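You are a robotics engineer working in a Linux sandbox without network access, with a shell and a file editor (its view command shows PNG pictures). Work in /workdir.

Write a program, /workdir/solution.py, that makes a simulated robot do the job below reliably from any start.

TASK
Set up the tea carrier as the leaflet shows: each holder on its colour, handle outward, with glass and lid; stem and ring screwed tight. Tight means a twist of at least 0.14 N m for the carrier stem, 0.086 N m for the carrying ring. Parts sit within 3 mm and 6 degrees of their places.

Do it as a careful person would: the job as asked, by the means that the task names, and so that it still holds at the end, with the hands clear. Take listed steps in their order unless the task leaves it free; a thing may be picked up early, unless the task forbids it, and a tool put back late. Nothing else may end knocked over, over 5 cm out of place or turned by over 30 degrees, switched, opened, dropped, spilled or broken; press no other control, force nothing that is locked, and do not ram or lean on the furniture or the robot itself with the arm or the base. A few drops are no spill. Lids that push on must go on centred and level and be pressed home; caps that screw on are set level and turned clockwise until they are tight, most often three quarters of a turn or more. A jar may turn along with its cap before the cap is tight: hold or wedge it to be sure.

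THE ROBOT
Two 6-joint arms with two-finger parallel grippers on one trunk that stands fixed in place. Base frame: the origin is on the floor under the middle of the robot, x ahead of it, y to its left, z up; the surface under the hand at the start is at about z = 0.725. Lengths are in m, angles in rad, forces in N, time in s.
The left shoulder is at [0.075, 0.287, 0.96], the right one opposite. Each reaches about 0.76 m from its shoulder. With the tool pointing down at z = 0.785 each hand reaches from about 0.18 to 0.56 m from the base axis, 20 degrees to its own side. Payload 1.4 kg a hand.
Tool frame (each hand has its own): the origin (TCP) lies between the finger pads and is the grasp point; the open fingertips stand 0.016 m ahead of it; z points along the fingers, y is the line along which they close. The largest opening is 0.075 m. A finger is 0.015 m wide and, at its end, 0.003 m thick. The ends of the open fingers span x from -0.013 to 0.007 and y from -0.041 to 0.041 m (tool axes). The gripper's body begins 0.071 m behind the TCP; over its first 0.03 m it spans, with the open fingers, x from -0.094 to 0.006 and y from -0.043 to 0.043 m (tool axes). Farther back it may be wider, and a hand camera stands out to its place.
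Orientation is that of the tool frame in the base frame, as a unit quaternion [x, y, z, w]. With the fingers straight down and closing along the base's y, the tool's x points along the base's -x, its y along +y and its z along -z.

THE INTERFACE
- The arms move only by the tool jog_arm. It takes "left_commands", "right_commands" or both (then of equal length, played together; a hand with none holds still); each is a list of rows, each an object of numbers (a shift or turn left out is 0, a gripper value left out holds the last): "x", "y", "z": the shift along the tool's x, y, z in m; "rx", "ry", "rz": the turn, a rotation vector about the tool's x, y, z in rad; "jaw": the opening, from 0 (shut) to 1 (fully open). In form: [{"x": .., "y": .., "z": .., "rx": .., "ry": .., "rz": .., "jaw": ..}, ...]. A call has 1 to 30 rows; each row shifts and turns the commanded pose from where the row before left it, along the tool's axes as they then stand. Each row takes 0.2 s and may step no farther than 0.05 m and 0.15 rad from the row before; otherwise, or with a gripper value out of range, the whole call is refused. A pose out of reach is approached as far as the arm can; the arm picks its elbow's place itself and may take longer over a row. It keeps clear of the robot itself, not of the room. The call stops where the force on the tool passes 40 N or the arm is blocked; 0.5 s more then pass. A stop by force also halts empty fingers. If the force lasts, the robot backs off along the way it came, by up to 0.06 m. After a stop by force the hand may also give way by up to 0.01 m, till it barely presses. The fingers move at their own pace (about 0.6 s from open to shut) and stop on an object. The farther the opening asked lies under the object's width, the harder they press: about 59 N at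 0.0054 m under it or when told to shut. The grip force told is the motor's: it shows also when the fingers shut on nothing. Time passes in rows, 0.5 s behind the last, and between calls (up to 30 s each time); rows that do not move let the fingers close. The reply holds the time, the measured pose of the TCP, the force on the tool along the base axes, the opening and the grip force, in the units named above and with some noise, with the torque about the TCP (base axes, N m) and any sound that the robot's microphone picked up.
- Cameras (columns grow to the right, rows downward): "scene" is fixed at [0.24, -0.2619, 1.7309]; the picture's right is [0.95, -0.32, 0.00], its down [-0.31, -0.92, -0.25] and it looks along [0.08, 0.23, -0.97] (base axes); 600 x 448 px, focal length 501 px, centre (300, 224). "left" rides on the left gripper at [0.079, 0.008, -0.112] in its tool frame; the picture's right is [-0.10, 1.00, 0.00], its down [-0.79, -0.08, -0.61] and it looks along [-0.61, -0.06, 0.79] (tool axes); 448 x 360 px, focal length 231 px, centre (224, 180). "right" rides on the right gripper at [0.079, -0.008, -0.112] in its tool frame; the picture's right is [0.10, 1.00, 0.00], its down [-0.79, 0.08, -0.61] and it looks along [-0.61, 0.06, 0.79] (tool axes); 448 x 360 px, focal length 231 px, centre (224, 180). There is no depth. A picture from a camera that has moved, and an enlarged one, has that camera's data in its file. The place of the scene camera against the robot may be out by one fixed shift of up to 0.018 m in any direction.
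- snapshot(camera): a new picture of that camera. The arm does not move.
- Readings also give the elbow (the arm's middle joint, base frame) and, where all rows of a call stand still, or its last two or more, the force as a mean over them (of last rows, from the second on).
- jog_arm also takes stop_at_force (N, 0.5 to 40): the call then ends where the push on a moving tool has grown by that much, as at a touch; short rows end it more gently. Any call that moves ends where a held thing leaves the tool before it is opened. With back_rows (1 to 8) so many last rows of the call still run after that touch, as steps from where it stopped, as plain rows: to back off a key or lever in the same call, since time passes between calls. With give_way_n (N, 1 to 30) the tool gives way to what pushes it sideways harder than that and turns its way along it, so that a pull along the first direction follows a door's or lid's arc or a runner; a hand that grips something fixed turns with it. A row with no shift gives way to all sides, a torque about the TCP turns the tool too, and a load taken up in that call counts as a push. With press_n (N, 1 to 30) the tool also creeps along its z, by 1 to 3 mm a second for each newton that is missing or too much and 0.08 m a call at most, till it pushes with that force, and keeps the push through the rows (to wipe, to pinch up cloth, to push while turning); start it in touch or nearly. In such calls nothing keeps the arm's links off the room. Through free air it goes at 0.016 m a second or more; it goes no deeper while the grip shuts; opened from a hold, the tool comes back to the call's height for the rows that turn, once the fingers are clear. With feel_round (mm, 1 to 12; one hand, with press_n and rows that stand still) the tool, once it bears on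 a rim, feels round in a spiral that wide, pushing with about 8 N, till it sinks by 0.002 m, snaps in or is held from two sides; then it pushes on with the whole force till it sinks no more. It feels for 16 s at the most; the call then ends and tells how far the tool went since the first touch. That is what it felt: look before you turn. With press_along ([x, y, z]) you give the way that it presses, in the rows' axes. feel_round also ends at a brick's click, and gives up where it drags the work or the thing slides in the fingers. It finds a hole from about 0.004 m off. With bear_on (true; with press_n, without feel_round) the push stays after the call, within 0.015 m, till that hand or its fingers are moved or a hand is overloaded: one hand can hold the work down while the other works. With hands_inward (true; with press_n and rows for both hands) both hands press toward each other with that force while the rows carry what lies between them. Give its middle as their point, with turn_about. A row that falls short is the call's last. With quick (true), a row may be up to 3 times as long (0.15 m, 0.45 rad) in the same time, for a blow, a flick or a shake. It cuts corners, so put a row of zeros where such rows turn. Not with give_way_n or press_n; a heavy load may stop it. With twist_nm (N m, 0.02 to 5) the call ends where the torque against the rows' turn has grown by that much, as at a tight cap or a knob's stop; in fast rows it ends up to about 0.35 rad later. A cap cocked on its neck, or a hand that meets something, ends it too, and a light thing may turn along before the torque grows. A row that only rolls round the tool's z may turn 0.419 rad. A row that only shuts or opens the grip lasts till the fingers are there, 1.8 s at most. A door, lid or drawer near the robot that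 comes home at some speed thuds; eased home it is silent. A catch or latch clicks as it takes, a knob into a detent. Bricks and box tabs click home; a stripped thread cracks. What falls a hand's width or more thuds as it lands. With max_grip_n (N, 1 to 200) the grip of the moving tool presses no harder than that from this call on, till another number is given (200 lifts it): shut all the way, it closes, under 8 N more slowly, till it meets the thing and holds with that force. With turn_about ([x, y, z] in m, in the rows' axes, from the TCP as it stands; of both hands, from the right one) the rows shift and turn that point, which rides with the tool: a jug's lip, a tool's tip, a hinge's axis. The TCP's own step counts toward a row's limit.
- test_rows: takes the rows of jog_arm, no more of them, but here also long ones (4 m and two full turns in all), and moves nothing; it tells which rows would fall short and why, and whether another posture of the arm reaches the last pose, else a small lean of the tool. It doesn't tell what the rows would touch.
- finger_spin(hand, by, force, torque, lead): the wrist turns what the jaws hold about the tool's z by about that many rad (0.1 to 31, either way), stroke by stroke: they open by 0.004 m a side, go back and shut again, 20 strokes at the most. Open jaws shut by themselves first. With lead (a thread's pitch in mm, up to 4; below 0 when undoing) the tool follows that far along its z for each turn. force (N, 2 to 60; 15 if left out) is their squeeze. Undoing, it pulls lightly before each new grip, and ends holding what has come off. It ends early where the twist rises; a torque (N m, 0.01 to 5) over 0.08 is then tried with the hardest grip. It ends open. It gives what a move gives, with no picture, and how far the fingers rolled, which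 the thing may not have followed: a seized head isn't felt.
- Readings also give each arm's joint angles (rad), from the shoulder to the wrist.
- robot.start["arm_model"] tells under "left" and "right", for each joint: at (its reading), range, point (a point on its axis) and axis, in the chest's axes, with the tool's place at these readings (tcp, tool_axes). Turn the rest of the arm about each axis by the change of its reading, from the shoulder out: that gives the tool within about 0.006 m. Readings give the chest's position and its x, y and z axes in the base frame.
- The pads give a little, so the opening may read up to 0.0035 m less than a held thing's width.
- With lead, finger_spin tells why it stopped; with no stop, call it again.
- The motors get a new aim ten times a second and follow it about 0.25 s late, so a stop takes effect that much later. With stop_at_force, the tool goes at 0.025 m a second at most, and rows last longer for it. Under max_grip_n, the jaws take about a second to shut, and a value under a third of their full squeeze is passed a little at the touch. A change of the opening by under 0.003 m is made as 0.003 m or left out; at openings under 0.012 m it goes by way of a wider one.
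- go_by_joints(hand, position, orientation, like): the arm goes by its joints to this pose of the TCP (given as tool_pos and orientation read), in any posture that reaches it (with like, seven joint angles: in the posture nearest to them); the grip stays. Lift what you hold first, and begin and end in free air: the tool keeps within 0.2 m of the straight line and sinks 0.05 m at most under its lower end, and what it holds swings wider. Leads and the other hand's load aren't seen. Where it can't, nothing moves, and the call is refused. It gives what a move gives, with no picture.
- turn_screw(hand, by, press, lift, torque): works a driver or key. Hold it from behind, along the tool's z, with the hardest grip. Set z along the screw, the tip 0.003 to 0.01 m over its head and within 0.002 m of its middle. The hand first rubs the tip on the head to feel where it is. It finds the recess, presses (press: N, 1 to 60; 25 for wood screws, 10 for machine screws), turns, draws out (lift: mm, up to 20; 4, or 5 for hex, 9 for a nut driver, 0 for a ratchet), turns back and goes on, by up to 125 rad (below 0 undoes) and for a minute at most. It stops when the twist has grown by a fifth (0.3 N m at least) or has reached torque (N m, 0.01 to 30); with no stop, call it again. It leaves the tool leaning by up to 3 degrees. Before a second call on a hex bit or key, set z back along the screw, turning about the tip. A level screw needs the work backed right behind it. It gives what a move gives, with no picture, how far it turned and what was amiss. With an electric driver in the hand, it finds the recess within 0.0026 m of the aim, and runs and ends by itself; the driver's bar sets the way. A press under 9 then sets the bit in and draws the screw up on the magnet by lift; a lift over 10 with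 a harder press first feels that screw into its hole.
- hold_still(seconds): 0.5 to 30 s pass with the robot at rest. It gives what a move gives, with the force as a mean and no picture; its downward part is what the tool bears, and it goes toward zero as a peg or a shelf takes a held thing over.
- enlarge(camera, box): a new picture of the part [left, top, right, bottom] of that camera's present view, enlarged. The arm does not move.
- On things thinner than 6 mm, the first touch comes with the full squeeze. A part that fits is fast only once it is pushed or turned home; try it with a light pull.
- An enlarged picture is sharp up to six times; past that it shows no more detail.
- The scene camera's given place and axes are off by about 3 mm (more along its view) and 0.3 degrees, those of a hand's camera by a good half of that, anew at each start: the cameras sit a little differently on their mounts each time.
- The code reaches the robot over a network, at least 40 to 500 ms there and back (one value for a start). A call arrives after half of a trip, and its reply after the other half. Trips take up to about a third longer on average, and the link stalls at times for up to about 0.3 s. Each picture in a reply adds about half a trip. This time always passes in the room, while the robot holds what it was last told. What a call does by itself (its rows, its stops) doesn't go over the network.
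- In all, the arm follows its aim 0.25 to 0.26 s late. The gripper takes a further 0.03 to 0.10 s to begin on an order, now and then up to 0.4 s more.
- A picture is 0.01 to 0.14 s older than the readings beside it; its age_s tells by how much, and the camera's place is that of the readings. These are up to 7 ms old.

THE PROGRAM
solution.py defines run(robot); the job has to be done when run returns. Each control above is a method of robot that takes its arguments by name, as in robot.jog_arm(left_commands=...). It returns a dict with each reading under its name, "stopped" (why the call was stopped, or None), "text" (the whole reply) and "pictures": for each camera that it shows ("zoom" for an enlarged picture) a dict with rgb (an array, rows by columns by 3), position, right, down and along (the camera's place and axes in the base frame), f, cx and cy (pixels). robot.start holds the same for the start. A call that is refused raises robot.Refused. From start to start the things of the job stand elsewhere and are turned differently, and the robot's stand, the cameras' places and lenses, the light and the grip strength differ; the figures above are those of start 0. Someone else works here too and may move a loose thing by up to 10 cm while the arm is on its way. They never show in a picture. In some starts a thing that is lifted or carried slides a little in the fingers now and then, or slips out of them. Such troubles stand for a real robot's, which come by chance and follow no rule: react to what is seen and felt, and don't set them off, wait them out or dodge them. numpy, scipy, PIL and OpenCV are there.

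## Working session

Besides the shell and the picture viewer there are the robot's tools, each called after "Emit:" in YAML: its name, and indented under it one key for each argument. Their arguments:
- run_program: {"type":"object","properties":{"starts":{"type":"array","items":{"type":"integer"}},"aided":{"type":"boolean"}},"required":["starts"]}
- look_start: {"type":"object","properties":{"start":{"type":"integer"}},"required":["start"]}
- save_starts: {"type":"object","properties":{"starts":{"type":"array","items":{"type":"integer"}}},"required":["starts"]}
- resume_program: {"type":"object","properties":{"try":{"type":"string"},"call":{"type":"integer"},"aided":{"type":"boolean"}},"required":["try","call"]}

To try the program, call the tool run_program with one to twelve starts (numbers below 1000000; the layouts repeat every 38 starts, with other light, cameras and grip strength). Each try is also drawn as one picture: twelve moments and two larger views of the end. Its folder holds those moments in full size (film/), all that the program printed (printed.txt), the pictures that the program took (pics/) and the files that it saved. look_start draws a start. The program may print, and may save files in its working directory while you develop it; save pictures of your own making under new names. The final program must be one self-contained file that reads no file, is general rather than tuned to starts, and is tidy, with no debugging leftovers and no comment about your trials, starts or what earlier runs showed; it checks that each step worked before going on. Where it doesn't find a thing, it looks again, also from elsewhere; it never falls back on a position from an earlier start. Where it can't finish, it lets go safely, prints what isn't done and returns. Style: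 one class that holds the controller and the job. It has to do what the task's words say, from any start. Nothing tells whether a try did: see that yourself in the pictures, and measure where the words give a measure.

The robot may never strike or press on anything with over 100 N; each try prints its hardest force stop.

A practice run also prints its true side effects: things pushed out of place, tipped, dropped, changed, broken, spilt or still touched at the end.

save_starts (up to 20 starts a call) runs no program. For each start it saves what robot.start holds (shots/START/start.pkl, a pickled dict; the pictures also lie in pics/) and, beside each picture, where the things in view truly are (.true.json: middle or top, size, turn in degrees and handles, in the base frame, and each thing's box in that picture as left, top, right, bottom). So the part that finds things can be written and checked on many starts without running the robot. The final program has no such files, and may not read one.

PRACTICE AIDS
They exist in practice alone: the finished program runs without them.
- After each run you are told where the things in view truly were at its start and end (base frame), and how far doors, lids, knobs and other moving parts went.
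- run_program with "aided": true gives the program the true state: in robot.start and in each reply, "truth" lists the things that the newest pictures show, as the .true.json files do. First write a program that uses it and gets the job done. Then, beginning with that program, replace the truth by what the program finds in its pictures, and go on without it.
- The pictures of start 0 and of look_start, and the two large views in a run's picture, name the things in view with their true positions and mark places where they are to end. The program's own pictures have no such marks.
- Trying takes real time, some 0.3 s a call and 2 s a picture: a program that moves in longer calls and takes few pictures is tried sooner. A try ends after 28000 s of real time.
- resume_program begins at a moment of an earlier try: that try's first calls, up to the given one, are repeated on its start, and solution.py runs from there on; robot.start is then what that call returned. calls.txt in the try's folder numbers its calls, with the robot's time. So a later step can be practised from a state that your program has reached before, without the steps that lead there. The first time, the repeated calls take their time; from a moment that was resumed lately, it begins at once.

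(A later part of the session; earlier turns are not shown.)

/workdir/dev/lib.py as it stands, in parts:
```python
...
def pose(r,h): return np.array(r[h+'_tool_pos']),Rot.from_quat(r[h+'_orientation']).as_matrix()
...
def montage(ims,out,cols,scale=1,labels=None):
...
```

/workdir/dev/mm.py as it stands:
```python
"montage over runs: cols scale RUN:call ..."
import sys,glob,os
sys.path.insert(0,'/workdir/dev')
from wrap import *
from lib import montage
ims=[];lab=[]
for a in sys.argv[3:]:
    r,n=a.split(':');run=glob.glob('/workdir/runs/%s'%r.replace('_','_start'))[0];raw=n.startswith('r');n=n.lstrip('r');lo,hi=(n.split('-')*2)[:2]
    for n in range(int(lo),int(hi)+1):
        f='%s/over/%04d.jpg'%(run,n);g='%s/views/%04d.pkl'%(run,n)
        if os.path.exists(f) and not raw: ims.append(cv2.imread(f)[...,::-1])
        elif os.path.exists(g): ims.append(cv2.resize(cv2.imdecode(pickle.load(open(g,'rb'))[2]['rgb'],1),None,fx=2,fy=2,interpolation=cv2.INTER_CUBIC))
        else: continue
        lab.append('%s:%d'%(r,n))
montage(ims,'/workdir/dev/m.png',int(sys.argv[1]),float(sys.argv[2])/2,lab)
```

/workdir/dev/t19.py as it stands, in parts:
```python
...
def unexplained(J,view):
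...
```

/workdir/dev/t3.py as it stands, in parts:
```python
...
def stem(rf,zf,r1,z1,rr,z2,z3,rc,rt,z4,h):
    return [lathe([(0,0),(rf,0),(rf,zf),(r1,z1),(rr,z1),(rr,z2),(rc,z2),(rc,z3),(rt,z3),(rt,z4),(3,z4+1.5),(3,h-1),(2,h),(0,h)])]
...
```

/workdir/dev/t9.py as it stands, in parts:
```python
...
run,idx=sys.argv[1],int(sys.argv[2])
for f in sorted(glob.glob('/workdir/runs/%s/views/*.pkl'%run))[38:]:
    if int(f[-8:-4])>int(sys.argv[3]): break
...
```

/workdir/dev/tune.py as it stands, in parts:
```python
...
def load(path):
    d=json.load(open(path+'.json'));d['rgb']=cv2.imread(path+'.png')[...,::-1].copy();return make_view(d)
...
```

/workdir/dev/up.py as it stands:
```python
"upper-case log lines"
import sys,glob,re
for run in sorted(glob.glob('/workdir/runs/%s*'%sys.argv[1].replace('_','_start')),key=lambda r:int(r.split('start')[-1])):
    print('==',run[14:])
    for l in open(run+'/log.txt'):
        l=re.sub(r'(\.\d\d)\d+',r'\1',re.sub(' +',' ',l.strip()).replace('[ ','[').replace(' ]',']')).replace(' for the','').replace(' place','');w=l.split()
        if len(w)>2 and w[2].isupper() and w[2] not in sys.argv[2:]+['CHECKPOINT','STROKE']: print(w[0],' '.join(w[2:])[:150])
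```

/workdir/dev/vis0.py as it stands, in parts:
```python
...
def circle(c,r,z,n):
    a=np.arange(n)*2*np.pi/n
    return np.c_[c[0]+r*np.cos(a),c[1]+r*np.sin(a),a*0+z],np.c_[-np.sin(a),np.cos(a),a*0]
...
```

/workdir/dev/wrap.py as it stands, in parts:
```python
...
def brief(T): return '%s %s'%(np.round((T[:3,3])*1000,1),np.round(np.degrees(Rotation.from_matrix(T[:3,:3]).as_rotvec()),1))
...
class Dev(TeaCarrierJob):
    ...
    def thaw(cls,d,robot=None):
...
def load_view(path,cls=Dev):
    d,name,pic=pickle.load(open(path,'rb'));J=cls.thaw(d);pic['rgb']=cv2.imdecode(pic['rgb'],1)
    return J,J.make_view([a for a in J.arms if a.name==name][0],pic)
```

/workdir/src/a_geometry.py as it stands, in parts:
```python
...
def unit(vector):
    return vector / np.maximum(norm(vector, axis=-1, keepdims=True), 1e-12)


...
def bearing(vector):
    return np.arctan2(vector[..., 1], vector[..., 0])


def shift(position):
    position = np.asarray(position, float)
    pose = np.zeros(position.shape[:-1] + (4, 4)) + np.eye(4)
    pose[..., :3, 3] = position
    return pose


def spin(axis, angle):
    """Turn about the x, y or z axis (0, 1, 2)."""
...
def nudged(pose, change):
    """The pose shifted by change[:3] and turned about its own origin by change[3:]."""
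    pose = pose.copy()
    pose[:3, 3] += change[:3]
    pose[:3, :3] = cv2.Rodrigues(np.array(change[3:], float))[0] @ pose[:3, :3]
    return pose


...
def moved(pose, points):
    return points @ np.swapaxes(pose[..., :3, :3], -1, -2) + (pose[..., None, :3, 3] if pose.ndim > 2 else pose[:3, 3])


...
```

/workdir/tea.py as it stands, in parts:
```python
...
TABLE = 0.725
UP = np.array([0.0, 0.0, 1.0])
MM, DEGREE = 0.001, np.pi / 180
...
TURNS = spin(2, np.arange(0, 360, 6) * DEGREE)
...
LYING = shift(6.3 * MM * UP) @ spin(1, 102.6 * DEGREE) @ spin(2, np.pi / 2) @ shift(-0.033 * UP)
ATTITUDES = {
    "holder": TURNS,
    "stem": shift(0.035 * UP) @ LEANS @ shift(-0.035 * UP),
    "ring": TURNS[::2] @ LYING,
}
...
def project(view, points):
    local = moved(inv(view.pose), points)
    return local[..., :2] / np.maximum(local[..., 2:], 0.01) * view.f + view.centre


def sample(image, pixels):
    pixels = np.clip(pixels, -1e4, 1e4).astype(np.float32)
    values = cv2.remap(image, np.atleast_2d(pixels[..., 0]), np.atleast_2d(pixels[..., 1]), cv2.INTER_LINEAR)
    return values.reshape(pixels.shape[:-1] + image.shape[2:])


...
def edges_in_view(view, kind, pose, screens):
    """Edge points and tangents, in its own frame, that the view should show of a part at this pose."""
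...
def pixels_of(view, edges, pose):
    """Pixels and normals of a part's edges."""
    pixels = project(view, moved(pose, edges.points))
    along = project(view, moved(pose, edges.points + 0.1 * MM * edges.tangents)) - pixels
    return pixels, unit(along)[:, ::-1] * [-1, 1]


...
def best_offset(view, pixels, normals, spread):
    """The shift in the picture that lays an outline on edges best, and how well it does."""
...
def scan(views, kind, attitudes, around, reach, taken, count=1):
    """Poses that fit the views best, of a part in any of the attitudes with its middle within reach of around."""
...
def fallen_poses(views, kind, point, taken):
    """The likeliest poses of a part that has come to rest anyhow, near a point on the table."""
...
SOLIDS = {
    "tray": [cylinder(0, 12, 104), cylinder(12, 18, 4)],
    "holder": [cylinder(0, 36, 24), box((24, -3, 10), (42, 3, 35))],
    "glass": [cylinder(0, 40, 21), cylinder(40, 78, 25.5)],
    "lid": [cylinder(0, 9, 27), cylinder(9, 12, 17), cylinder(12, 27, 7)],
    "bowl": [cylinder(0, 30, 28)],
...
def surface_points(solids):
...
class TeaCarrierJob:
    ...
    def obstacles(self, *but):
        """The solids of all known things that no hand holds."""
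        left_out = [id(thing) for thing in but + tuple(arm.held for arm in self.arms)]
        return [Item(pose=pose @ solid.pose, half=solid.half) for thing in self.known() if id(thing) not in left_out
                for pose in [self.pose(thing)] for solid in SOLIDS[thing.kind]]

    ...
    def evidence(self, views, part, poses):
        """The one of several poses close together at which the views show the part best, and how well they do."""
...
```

```bash
cd /workdir/dev; grep -E " ring" ../runs/027_start18/log.txt | cut -c1-150 | head -20; python up.py 027_18 | cut -c1-150 | head -30; for r in ../runs/027*; do echo $r $(grep -E "^8[0-9] t[0-9]+ (ring|stem) " $r/log.txt | awk '{printf "%s %.2f/%.2f ", $3,$6,$7}'); done; cat sv2.py | head -30
```

```text
87 t154 ring (496, 193) 0.38141596 0.38551921866379324
109 t217 FALLEN ring [ 303.1 -161.5  743.8] [ 30.4 119.4  85. ] 0.38 0.0
109 t217 SOUGHT ring False 0.0 [400.   0. 725.] [0. 0. 0.]
147 t306 FALLEN ring [689.1 -14.7 749.8] [ 81.1 -11.1  -3.7] 0.4 0.0
147 t306 SOUGHT ring False 0.0 [400.   0. 725.] [0. 0. 0.]
== 027_start18
97 SPILL lid blue 1.05 [296.8 -171.5 795.2] [0. 0.1 7.2]
109 FALLEN lid blue [298.5 -173.4 737.3] [-2.1 1.9 -4.] 0.78 0.0
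109 SOUGHT lid blue True 0.0 [298.5 -173.4 737.3] [-2.1 1.9 -4.]
109 FALLEN ring [303.1 -161.5 743.8] [30.4 119.4 85.] 0.38 0.0
109 SOUGHT ring False 0.0 [400. 0. 725.] [0. 0. 0.]
109 PLAN lid blue right 4.01 False 2.82
126 UPRIGHT lid blue True [493.2 -260.6 725.] [-0.1 -0. -30.]
136 SPILL lid green -2.07 [565. -85. 809.6] [3.4 -9.4 0.3]
147 SOUGHT lid green True 0.9 [583.3 -81.3 725.] [0. 0. 0.]
147 FALLEN ring [689.1 -14.7 749.8] [81.1 -11.1 -3.7] 0.4 0.0
147 SOUGHT ring False 0.0 [400. 0. 725.] [0. 0. 0.]
147 PLAN lid green right 5.01 False 25.00
165 UPRIGHT lid green True [529.3 -50.2 725.] [0. -0. 10.]
../runs/027_start0 stem 0.56/0.61 ring 0.72/0.71
../runs/027_start1 stem 0.50/0.57 stem 0.42/0.15 ring 0.50/0.51
../runs/027_start12 stem 0.54/0.52 stem 0.42/0.27 ring 0.82/0.73
../runs/027_start15 stem 0.44/0.59 stem 0.42/0.32 stem 0.35/0.29 stem 0.32/0.25 ring 0.62/0.67
../runs/027_start16 stem 0.50/0.57 stem 0.41/0.25 ring 0.46/0.52
../runs/027_start17 stem 0.52/0.52 stem 0.41/0.33 stem 0.37/0.29 ring 0.73/0.69
../runs/027_start18 stem 0.52/0.57 ring 0.38/0.39
../runs/027_start19 stem 0.50/0.55 ring 0.69/0.68
../runs/027_start4 stem 0.49/0.51 stem 0.43/0.34 stem 0.38/0.24 stem 0.37/0.32 ring 0.67/0.69
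../runs/027_start8 stem 0.58/0.41 stem 0.48/0.56 ring 0.80/0.63
from sv import *
import tea
def survey2(run):
    run='/workdir/runs/'+run.replace('_','_start');J=Dev.thaw(run+'/cp_holder.pkl');T=J.pose(J.tray);V=[]
    for f in sorted(glob.glob(run+'/views/*.pkl')):
        if int(f[-8:-4])>J.calls: break
        K,v=load_view(f)
        if K.surveys: v.pose=T@inv(K.pose(K.tray))@v.pose;V.append(v)
    return J,V
ALL=['025_%d'%s for s in (1,2,3,4)]+['026_%d'%s for s in (5,6,7,8,9,10,11,13,14,15)]
if __name__=='__main__':
  if len(sys.argv)>1: exec(sys.argv[1])
  for run in ALL:
    J,V=survey2(run);T=truth(int(run[4:]),J);log=[];J.say=lambda *a:log.append(a)
    old={id(p):J.pose(p) for p in J.parts};G=[p for p in J.parts if p.kind=='glass']
    extra=J.add_thing('glass','x');G.append(extra)
    J.recognise(V,G,np.array([0.1,-0.6]),np.array([0.86,0.6]));o=''
    for p in G:
        c=[a for a in log if a[0]==p.name];b=max(c,key=lambda a:a[3]) if c else (0,(0,0),0,0)
        d=min([norm((t[2][:2,3]-[.1,-.6])*1e3-b[1]) for t in T if t[0]=='glass']+[99]);o+=' %.0f/%.0f(%.0f)'%(100*b[2],100*b[3],d)
    print(run,len(V),o,flush=True)
```

```bash
cd /workdir/dev; cat > t25.py <<'E'
from wrap import *
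from lib import montage
import glob
run='/workdir/runs/027_start18';J=Dev.thaw(run+'/cp_holder.pkl');T=J.pose(J.tray);V=[]
for f in sorted(glob.glob(run+'/views/*.pkl')):
    if int(f[-8:-4])>J.calls: break
    V.append(load_view(f))
V=V[-24:];P=np.array([.596,-.407,TABLE]);ims=[]
for K,v in V:
    u=project(v,P)
    if sample(v.free,u[None])[0]>0:
        print(v.call,u,norm(v.pose[:3,3]-P));x,y=u.astype(int);im=cv2.copyMakeBorder(v.rgb,70,70,70,70,0)[y:y+140,x:x+140];ims.append(cv2.resize(im,None,fx=2,fy=2,interpolation=cv2.INTER_CUBIC))
montage(ims,'m.png',4,1,[str(i) for i in range(len(ims))])
E
python t25.py
```

```text
0 [66.66 30.12] 0.4211849374149863
0 [ 68.85 201.18] 0.41659781249724676
0 [385.61 342.29] 0.4744790914341388
0 [318.65 196.1 ] 0.44190283062702485
0 [290.62  42.83] 0.3985825506045163
```

View /workdir/dev/m.png

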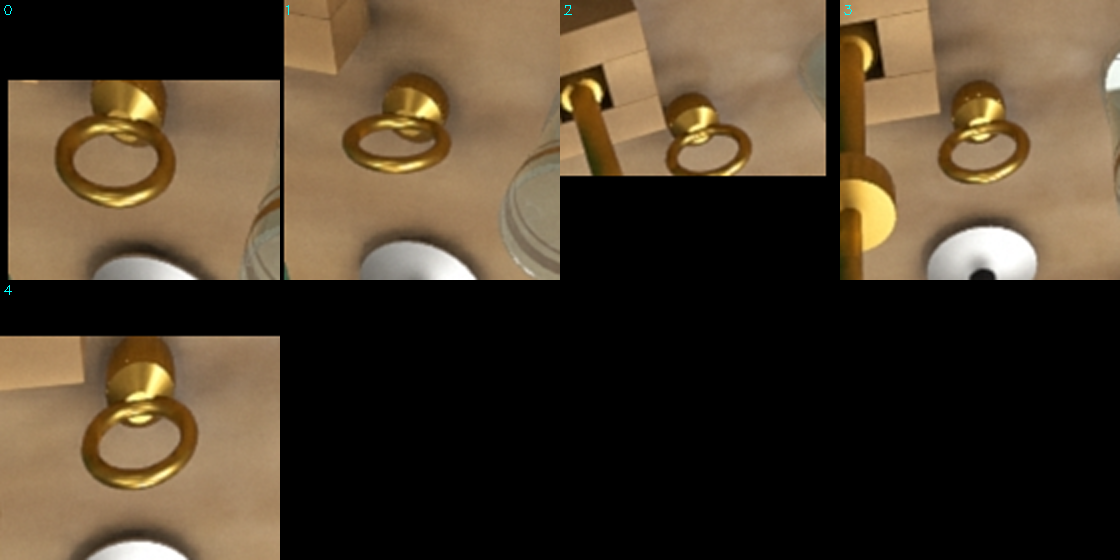

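```bash
cd /workdir/dev; cat > t25.py <<'E'
from wrap import *
from lib import montage
import glob
from scipy.optimize import minimize
def go(r,P=None,show=False):
    run='/workdir/runs/'+r;J=Dev.thaw(run+'/cp_holder.pkl');T=J.pose(J.tray);V=[]
    fs=[f for f in sorted(glob.glob(run+'/views/*.pkl')) if int(f[-8:-4])<=J.calls][-22:]
    if P is None: P=moved(J.pose(J.ring),.033*UP)
    for f in fs:
        K,v=load_view(f);v.pose=T@inv(K.pose(K.tray))@v.pose;u=project(v,P)
        if sample(v.free,u[None])[0]>0: V.append(v)
    f0=J.evidence(V,J.ring,shift(P*[1,1,0]+TABLE*UP)@ATTITUDES['ring']);pose=f0.pose
    for step in (8,8,8,6,4,3,2):
        near=np.array([nudged(pose,np.r_[0,0,0,t]) for t in product((0,-step*DEGREE,step*DEGREE),repeat=3)])
        mid=moved(pose,surface_points(SOLIDS['ring'])[:,2].mean()*UP)
        pose=scan(V,'ring',near,mid,0.008,[])[0].pose
    print(r,len(V),'flat %.2f'%f0.merit,'free %.2f'%J.evidence(V,J.ring,[pose]).merit,'lean %.0f'%np.degrees(np.arccos(pose[2,2])),'roll %.0f'%np.degrees(np.arcsin(pose[2,0])),'loop z %.1f'%((moved(pose,.033*UP)[2]-TABLE)*1e3),'hub z %.1f'%((moved(pose,.006*UP)[2]-TABLE)*1e3),flush=True)
    if show:
        ims=[]
        for v in V:
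            im=cv2.resize(v.rgb,None,fx=3,fy=3,interpolation=cv2.INTER_CUBIC)
            for Q,c in((pose,(0,255,255)),):
                for u in pixels_of(v,edges_in_view(v,'ring',Q,()),Q)[0]: cv2.circle(im,tuple(((u+.5)*3).astype(int)),1,c,-1)
            x,y=(project(v,P)*3).astype(int);ims.append(cv2.copyMakeBorder(im,130,130,130,130,0)[y:y+260,x:x+260])
        montage(ims,'m.png',5,.9,[str(i) for i in range(len(ims))])
go('027_start18',np.array([.596,-.407,TABLE+.008]),True)
for r in('027_start16','027_start1','027_start12','027_start15'): go(r)
print(np.degrees(np.arccos(LYING[2,2])),moved(LYING,.033*UP),moved(LYING,.006*UP))
E
python t25.py
```

```text
027_start18 5 flat 0.39 free 0.43 lean 107 roll -8 loop z 36.4 hub z 44.5
027_start16 2 flat 0.47 free 0.36 lean 115 roll -4 loop z 11.1 hub z 22.4
027_start1 2 flat 0.47 free 0.54 lean 104 roll 4 loop z 10.1 hub z 16.5
027_start12 1 flat 0.67 free 0.70 lean 103 roll -1 loop z 10.2 hub z 16.3
027_start15 5 flat 0.69 free 0.69 lean 101 roll 2 loop z 4.6 hub z 9.8
102.6 [0.   0.   0.01] [-0.03  0.    0.01]
```

View /workdir/dev/m.png

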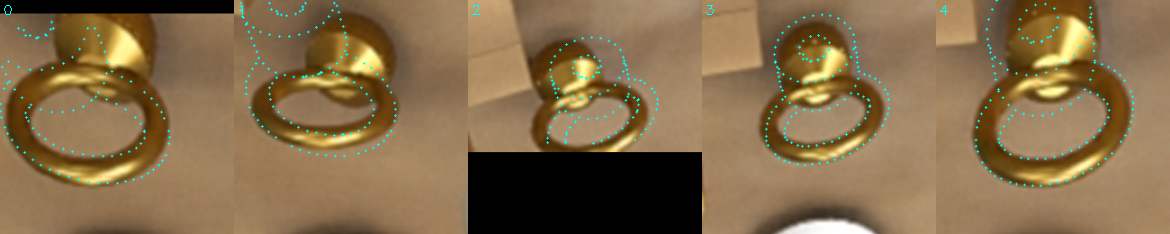

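```bash
cd /workdir/dev; cat > t25.py <<'E'
from wrap import *
from lib import montage
import glob
from scipy.optimize import minimize
def go(r,P=None,show=False):
    run='/workdir/runs/'+r;J=Dev.thaw(run+'/cp_holder.pkl');T=J.pose(J.tray);V=[]
    fs=[f for f in sorted(glob.glob(run+'/views/*.pkl')) if int(f[-8:-4])<=J.calls][-22:]
    if P is None: P=moved(J.pose(J.ring),.033*UP)
    for f in fs:
        K,v=load_view(f);u=project(v,P)
        if sample(v.free,u[None])[0]>0: V.append(v);print(v.arm.name,np.round(unit(P-v.pose[:3,3]),2),end=' ')
    f0=J.evidence(V,J.ring,shift(P*[1,1,0]+TABLE*UP)@ATTITUDES['ring']);yaw=bearing(f0.pose[:3,2]);print()
    pts=surface_points(SOLIDS['ring']);res=[]
    for lean in range(70,125,6):
        best=(0,0)
        for dy in(-8,0,8):
            Q=spin(2,yaw+dy*DEGREE)@spin(1,lean*DEGREE)@spin(2,np.pi/2)@shift(-.033*UP);Q=shift(P*[1,1,0]+UP*(TABLE-moved(Q,pts)[:,2].min()))@Q
            sc=[]
            for v in V:
                e=edges_in_view(v,'ring',Q,());sc.append(best_offset(v,*pixels_of(v,e,Q),8))
            m=np.mean([s[1] for s in sc])
            if m>best[0]: best=(m,Q,[tuple(s[0].tolist()) for s in sc])
        print(lean,'%.2f'%best[0],best[2]);res.append(best)
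    _,Q,off=max(res,key=lambda b:b[0])
    if show:
        ims=[]
        for v,o in zip(V,off):
            im=cv2.resize(v.rgb,None,fx=3,fy=3,interpolation=cv2.INTER_CUBIC)
            for u in pixels_of(v,edges_in_view(v,'ring',Q,()),Q)[0]+o: cv2.circle(im,tuple(((u+.5)*3).astype(int)),1,(0,255,255),-1)
            x,y=(project(v,P)*3).astype(int);ims.append(cv2.copyMakeBorder(im,130,130,130,130,0)[y:y+260,x:x+260])
        montage(ims,'m.png',5,.9,[str(i) for i in range(len(ims))])
go('027_start18',np.array([.596,-.407,TABLE+.008]),True)
go('027_start16')
E
python t25.py
```

```text
right [ 0.61 -0.27 -0.74] right [ 0.49 -0.28 -0.83] right [ 0.64  0.06 -0.77] right [ 0.6  -0.01 -0.8 ] right [ 0.61 -0.07 -0.79] 
70 0.42 [(-9, -6), (2, -3), (-4, -7), (-1, -8), (0, -11)]
76 0.40 [(-9, -3), (2, -2), (-4, -6), (-1, -6), (0, -11)]
82 0.41 [(-16, -8), (-2, -3), (-4, -5), (0, -6), (-1, -6)]
88 0.43 [(-16, -4), (-11, -3), (-1, -3), (0, -4), (-1, -3)]
94 0.43 [(-14, 0), (-10, -2), (3, 1), (1, -2), (-1, -1)]
100 0.47 [(-9, -2), (-15, -4), (-2, 1), (0, 2), (0, 3)]
106 0.48 [(-14, 5), (-13, -6), (-3, 1), (1, 0), (2, 0)]
112 0.41 [(-15, 5), (-14, -5), (-4, -2), (0, -3), (1, -4)]
118 0.34 [(0, 17), (10, -3), (-3, -2), (0, -7), (3, -4)]
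124 0.32 [(-7, 13), (-9, -5), (-7, -10), (0, -8), (3, -5)]
right [ 0.55 -0.03 -0.84] right [ 0.6  -0.03 -0.8 ] 
70 0.31 [(4, -8), (4, -16)]
76 0.34 [(1, -4), (-2, -8)]
82 0.40 [(-3, -5), (-3, -15)]
88 0.36 [(-3, -4), (-2, -15)]
94 0.29 [(0, -3), (-3, -11)]
100 0.27 [(-2, 0), (-4, -3)]
106 0.30 [(-1, 2), (-3, -4)]
112 0.29 [(0, -1), (-2, -4)]
118 0.34 [(4, -3), (16, -4)]
124 0.35 [(3, -5), (15, -19)]
```

View /workdir/dev/m.png

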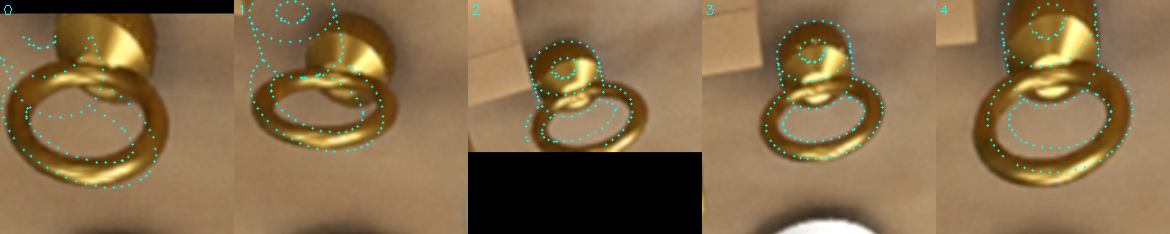

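```bash
cd /workdir/dev; cat > t25.py <<'E'
from wrap import *
from lib import montage
import glob
ims=[];lab=[]
def go(r,P=None):
    run='/workdir/runs/'+r;J=Dev.thaw(run+'/cp_holder.pkl');V=[]
    fs=[f for f in sorted(glob.glob(run+'/views/*.pkl')) if int(f[-8:-4])<=J.calls][-22:]
    if P is None: P=moved(J.pose(J.ring),.033*UP)
    for f in fs:
        K,v=load_view(f);u=project(v,P)
        if sample(v.free,u[None])[0]>0: V.append(v)
    f0=J.evidence(V,J.ring,shift(P*[1,1,0]+TABLE*UP)@ATTITUDES['ring'])
    b=Item(merit=0)
    for d in np.arange(0,.04,.002):
      for s in(-.003,0,.003):
        w=unit((P-np.mean([v.pose[:3,3] for v in V],0))*[1,1,0]);f=J.evidence(V,J.ring,shift(P*[1,1,0]+TABLE*UP-d*w+s*np.cross(UP,w))@TURNS[:30:3])
        if f.merit>b.merit: b=f
    print(r,len(V),'flat %.2f'%f0.merit,'standing %.2f'%b.merit,brief(b.pose),flush=True)
    v=V[-1];Q=b.pose if b.merit>f0.merit else f0.pose;im=cv2.resize(v.rgb,None,fx=2,fy=2,interpolation=cv2.INTER_CUBIC)
    for u in pixels_of(v,edges_in_view(v,'ring',Q,()),Q)[0]: cv2.circle(im,tuple(((u+.5)*2).astype(int)),0,(0,255,255),-1)
    x,y=(project(v,P)*2).astype(int);ims.append(cv2.copyMakeBorder(im,100,100,100,100,0)[y:y+200,x:x+200]);lab.append(r[9:])
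go('027_start18',np.array([.596,-.407,TABLE+.008]))
for s in(16,1,19,17,0): go('027_start%d'%s)
montage(ims,'m.png',6,1,lab)
E
python t25.py
```

```text
027_start18 5 flat 0.39 standing 0.80 [ 577.8 -406.6  725. ] [ 0.  0. 90.]
027_start16 2 flat 0.47 standing 0.43 [ 537.9 -307.   725. ] [ 0.  0. 90.]
027_start1 2 flat 0.47 standing 0.34 [ 688.  -251.7  725. ] [ 0.  0. 90.]
027_start19 5 flat 0.67 standing 0.22 [ 615.8 -182.8  725. ] [  0.   0. 108.]
027_start17 4 flat 0.67 standing 0.32 [ 639.  -331.2  725. ] [  0.   0. 108.]
027_start0 3 flat 0.71 standing 0.30 [ 428.8 -226.2  725. ] [  0.   0. 144.]
```

View /workdir/dev/m.png

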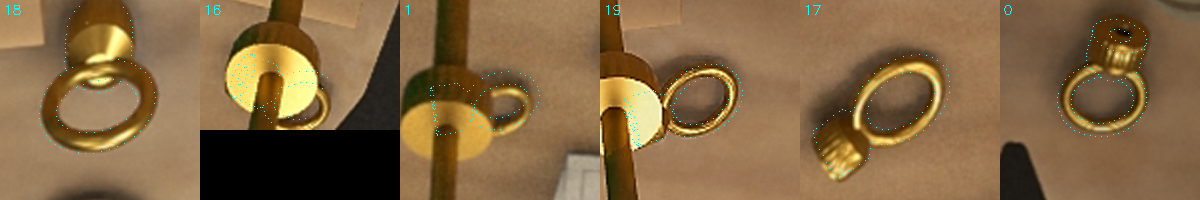

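```bash
cd /workdir/dev; python mm.py 4 0.55 027_0:r99-114 027_17:r98-113
```

```text
(no output)
```

View /workdir/dev/m.png

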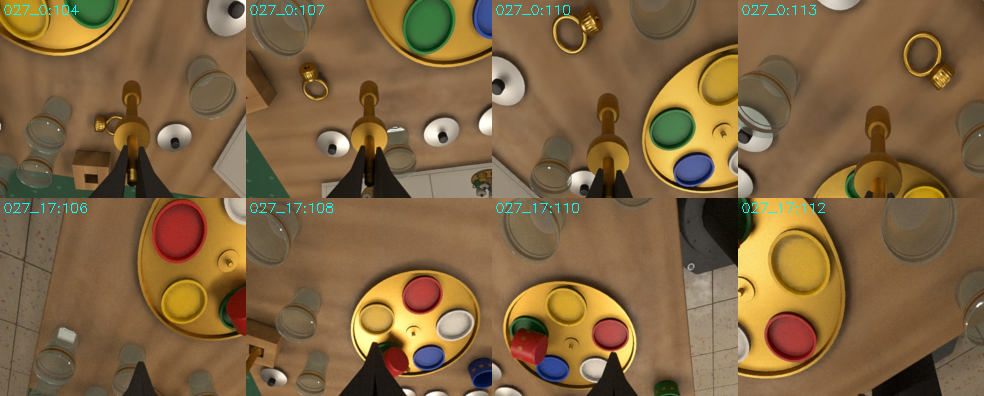

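```bash
cd /workdir/dev; cat t19.py | head -30; cat ed.py; cat > fall.py <<'E'
from wrap import *
from lib import montage
import glob
def case(r,last,name):
    fs=[f for f in sorted(glob.glob('/workdir/runs/%s/views/*.pkl'%r.replace('_','_start'))) if int(f[-8:-4])<=last][-4:]
    L=[load_view(f) for f in fs];J=L[-1][0];V=[v for _,v in L]
    for v in V: v.arm=[a for a in J.arms if a.name==v.arm.name][0]
    part=[p for p in J.parts if p.name.replace(' for the','').startswith(name)][0];part.found=False
    return J,V,part
def draw(V,kind,poses,ims,half=90):
    for v in V:
        im=cv2.resize(v.rgb,None,fx=2,fy=2,interpolation=cv2.INTER_CUBIC)
        for Q,c in zip(poses,[(0,255,255),(255,0,255),(255,255,0)]):
            e=edges_in_view(v,kind,Q,())
            if len(e.points):
                for u in pixels_of(v,e,Q)[0]: cv2.circle(im,tuple(((u+.5)*2).astype(int)),1,c,-1)
        x,y=np.clip((project(v,moved(poses[0],.025*UP))*2).astype(int),0,[890,715]);ims.append(cv2.resize(cv2.copyMakeBorder(im,*[2*half]*4,0)[y:y+4*half,x:x+4*half],(260,260),interpolation=cv2.INTER_AREA))
E
cat > t26.py <<'E'
from fall import *
ims=[]
for r,last,name,pt in(('027_17',130,'holder red',(.42,-.09)),('027_16',109,'glass green',(.322,-.225))):
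    J,V,part=case(r,last,name);t0=time.time()
    bare=[J.unexplained(v,part) for v in V];P=fallen_poses(bare,part.kind,np.r_[pt,TABLE],J.obstacles(part,J.block))
    for p in P: print(brief(p),round(J.evidence(bare,part,[p]).merit,2))
    print(time.time()-t0);draw(V,part.kind,P,ims)
montage(ims,'m.png',4,1,['']*len(ims))
E
python t26.py
```

```text
from wrap import *
from lib import montage
import tea
def unexplained(J,view):
    edges=view.edges.copy()
    for th in J.known():
        if th.kind in SHAPES:
            tr=J.trace(view,th)
            if len(tr.points)>=15:
                px,n=pixels_of(view,tr,J.pose(th));px=px+best_offset(view,px,n,2)[0]
                for p,t in zip(px,2.5*n[:,::-1]*[-1,1]): cv2.line(edges,np.round(p-t).astype(int),np.round(p+t).astype(int),(0,0),3)
    return Item(**{**vars(view),'edges':edges})
run='/workdir/runs/026_start15';V=[]
for c in (102,104,106):
    J,v=load_view(run+'/views/%04d.pkl'%c);V.append(v)
ims=[]
for part in (J.parts[2],J.parts[10],J.parts[5]):
    was=part.found;part.found=False
    U=[unexplained(J,v) for v in V];t0=time.time();taken=J.obstacles()+(J.obstacles.__self__ and [])
    for r in scan(U,part.kind,FALLS,np.array([.3515,-.0145,TABLE+.05]),.11,taken,3):
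        t1=time.time();f=scan(U,part.kind,FALLS,r.middle,.012,taken)[0]
        for k in (5,2.5):
            W=np.array([nudged(f.attitude,k*DEGREE*np.r_[0,0,0,t]) for t in product((-1,0,1),repeat=3)]);f=scan(U,part.kind,W,f.middle,.006,taken)[0]
        P,m=J.evidence(U,part,f.pose@(TURNS if part.kind=='holder' else TURNS[:1]));print(part.kind,brief(P),round(m,2),'%.1f %.1f'%(t1-t0,time.time()-t1))
        if not ims:
            part.pose=P;part.support=1;ims=[overlay(J,v,[part]) for v in V]+[np.dstack([norm(U[0].edges,axis=2)*255]*3).astype(np.uint8).repeat(2,0).repeat(2,1)];keep=P
    if part.kind=='holder': part.pose=keep;part.found=True
montage(ims,'m.png',2,.7,list('abcd'))
def sub(p,a,b):
    p='/workdir/src/'+p;s=open(p).read();assert s.count(a)==1,(p,s.count(a),a);open(p,'w').write(s.replace(a,b))
def swap(p,a,b,new):
    "replace from marker a up to (not including) marker b"
    p='/workdir/src/'+p;s=open(p).read();i=s.index(a);j=s.index(b,i+1) if b else len(s);open(p,'w').write(s[:i]+new+s[j:])
[ 395.5 -121.7  725.5] [ 6.9  1.8 -3.2] 0.25
[351.3 -56.  722.4] [-0.2  2.  -9. ] 0.21
[455.2 -39.3 752.2] [-97.2  43.2  11.7] 0.32
18.323847770690918
[ 275.8 -213.5  737.1] [-56.1  23.3  -4.2] 0.24
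[ 226.3 -227.2  744.3] [-45.1  56.5   4.3] 0.23
[ 337.8 -131.3  736.3] [ -2.1 -42.1  12.6] 0.21
17.329948902130127
```

View /workdir/dev/m.png

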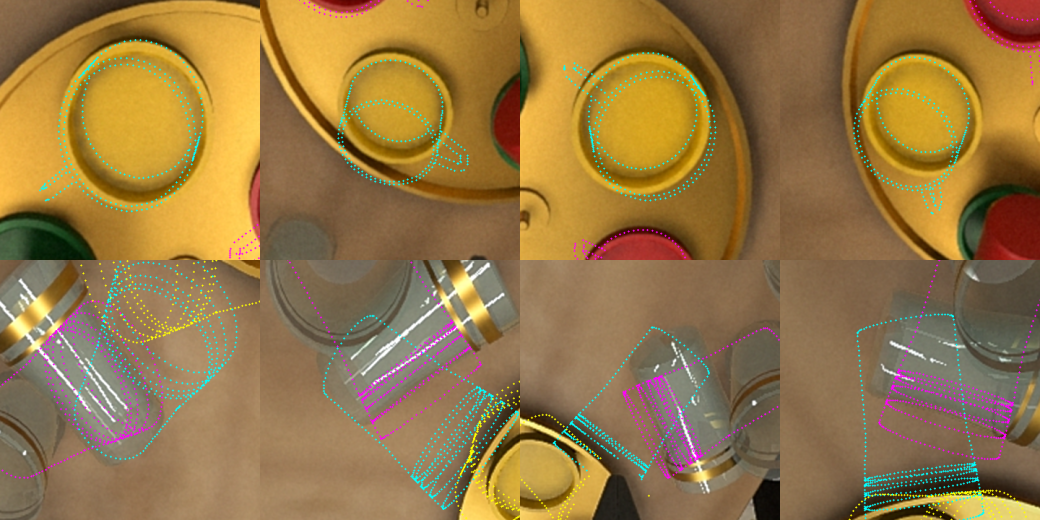

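```bash
cd /workdir/dev; cat > t26.py <<'E'
from fall import *
ims=[]
def cap(leans,step): return np.array([spin(2,y)@spin(1,l*DEGREE)@spin(2,-y) for l in leans for y in np.linspace(0,2*np.pi,int(360/step*np.sin(l*DEGREE))+1,endpoint=False)])
for r,last,name,pt,A in(('027_17',130,'holder red',(.455,-.05,.76),cap(range(0,181,12),12)),('027_16',109,'glass green',(.257,-.189,.748),cap([85.6],3))):
    J,V,part=case(r,last,name);t0=time.time()
    bare=[J.unexplained(v,part) for v in V];f=scan(bare,part.kind,A,np.array(pt),.03,[])[0];print(brief(f.pose),round(J.evidence(bare,part,[f.pose]).merit,2))
    for step in (6 * DEGREE, 3 * DEGREE, 2 * DEGREE):
        near = np.array([nudged(f.pose, np.r_[0, 0, 0, turn]) for turn in product((0, -step, step), repeat=3)])
        f = scan(bare, part.kind, near, f.middle, 0.006, [])[0]
    e=J.evidence(bare,part,f.pose@TURNS[:None if part.kind=='holder' else 1]);print(brief(e.pose),'lean',np.degrees(np.arccos(e.pose[2,2])),e.merit,J.evidence(V,part,[e.pose]).merit,[round(J.evidence([v],part,[e.pose]).merit,2) for v in bare])
    print(time.time()-t0);draw(V,part.kind,[e.pose],ims)
montage(ims,'m.png',4,1,['']*len(ims))
E
python t26.py
```

```text
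[458.7 -28.2 762. ] [-128.4   88.6   -0. ] 0.31
[455.6 -28.9 762.2] [-137.3   78.2   -9.9] lean 157.18705594511223 0.35910534225733937 0.4519479844422467 [np.float64(0.32), np.float64(0.32), np.float64(0.19), np.float64(0.39)]
9.245912790298462
[ 286.7 -217.6  745. ] [-63.6 -57.3   0. ] 0.4
[ 286.8 -217.6  745.9] [-63.8 -59.1  -1.1] lean 86.93959222335768 0.4162207127172539 0.4170777806025584 [np.float64(0.4), np.float64(0.39), np.float64(0.35), np.float64(0.43)]
4.078001022338867
```

View /workdir/dev/m.png

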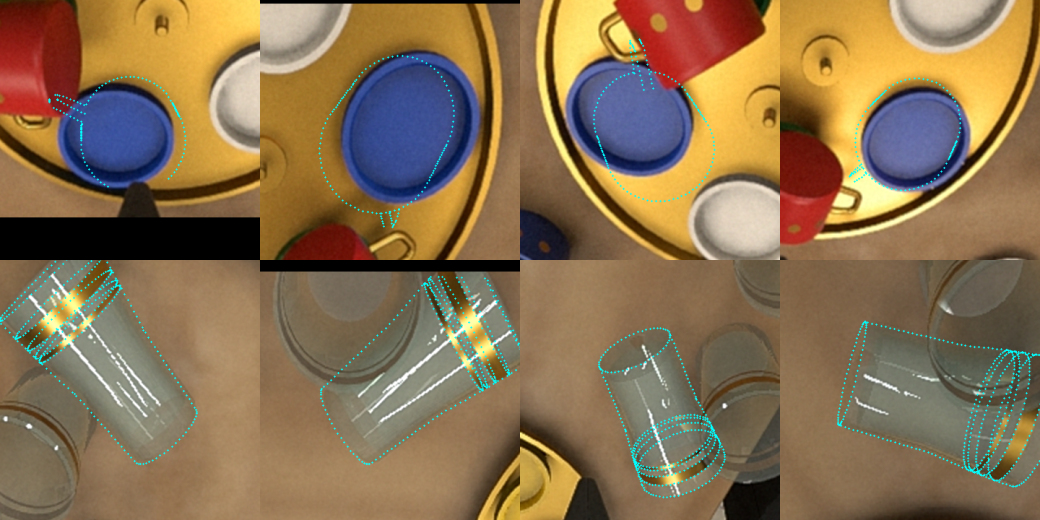

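```bash
cd /workdir/dev; cp -r ../src /workdir/dev/src_027; grep -h "^[0-9]* t[0-9]* follow.* stem:" ../runs/026_start*/log.txt | head -0; cat > t27.py <<'E'
from wrap import *
import glob
for r in (5,7,9,10,11,13,14):
    run='../runs/026_start%d'%r;n=[int(l.split()[0]) for l in open(run+'/log.txt') if 'PLAN stem' in l][0]
    fs=[f for f in sorted(glob.glob(run+'/views/*.pkl')) if int(f[-8:-4])>n][:4]
    for f in fs:
        d=pickle.load(open(f,'rb'))[0];J=Dev.__new__(Dev);J.__dict__.update(d)
        if J.stem.parent is None: s=brief(J.pose(J.stem))
    print(r,s)
E
python t27.py; grep -n "GRIPS\[" ../src/*.py | cut -d: -f1,2 | tr '\n' ' '
```

```text
5 [ 525.4 -395.7  729.3] [-0.1  0.1  0.2]
7 [ 435.1 -355.5  728.5] [-0.4  0.1  0.9]
9 [ 497.9 -222.2  729.1] [-0.2  0.1  2.1]
10 [ 488.1 -298.   729.4] [-1.  -0.  -0.9]
11 [ 536.7 -291.1  729.4] [-0.1  0.1  0.2]
13 [ 467.6 -332.8  729.6] [-0.3  0.1  0.2]
14 [ 484.9 -355.6  729.3] [-0.  0.  0.]
../src/d_room.py:107 ../src/e_filter.py:224 ../src/h_handling.py:17 ../src/h_handling.py:24 ../src/h_handling.py:45 ../src/h_handling.py:65 ../src/h_handling.py:162 ../src/h_handling.py:182 ../src/h_handling.py:207 ../src/h_handling.py:219 ../src/h_handling.py:230 ../src/h_handling.py:244 ../src/h_handling.py:247 ../src/h_handling.py:248 ../src/i_job.py:14 ../src/i_job.py:59 ../src/i_job.py:66 ../src/i_job.py:67 
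```

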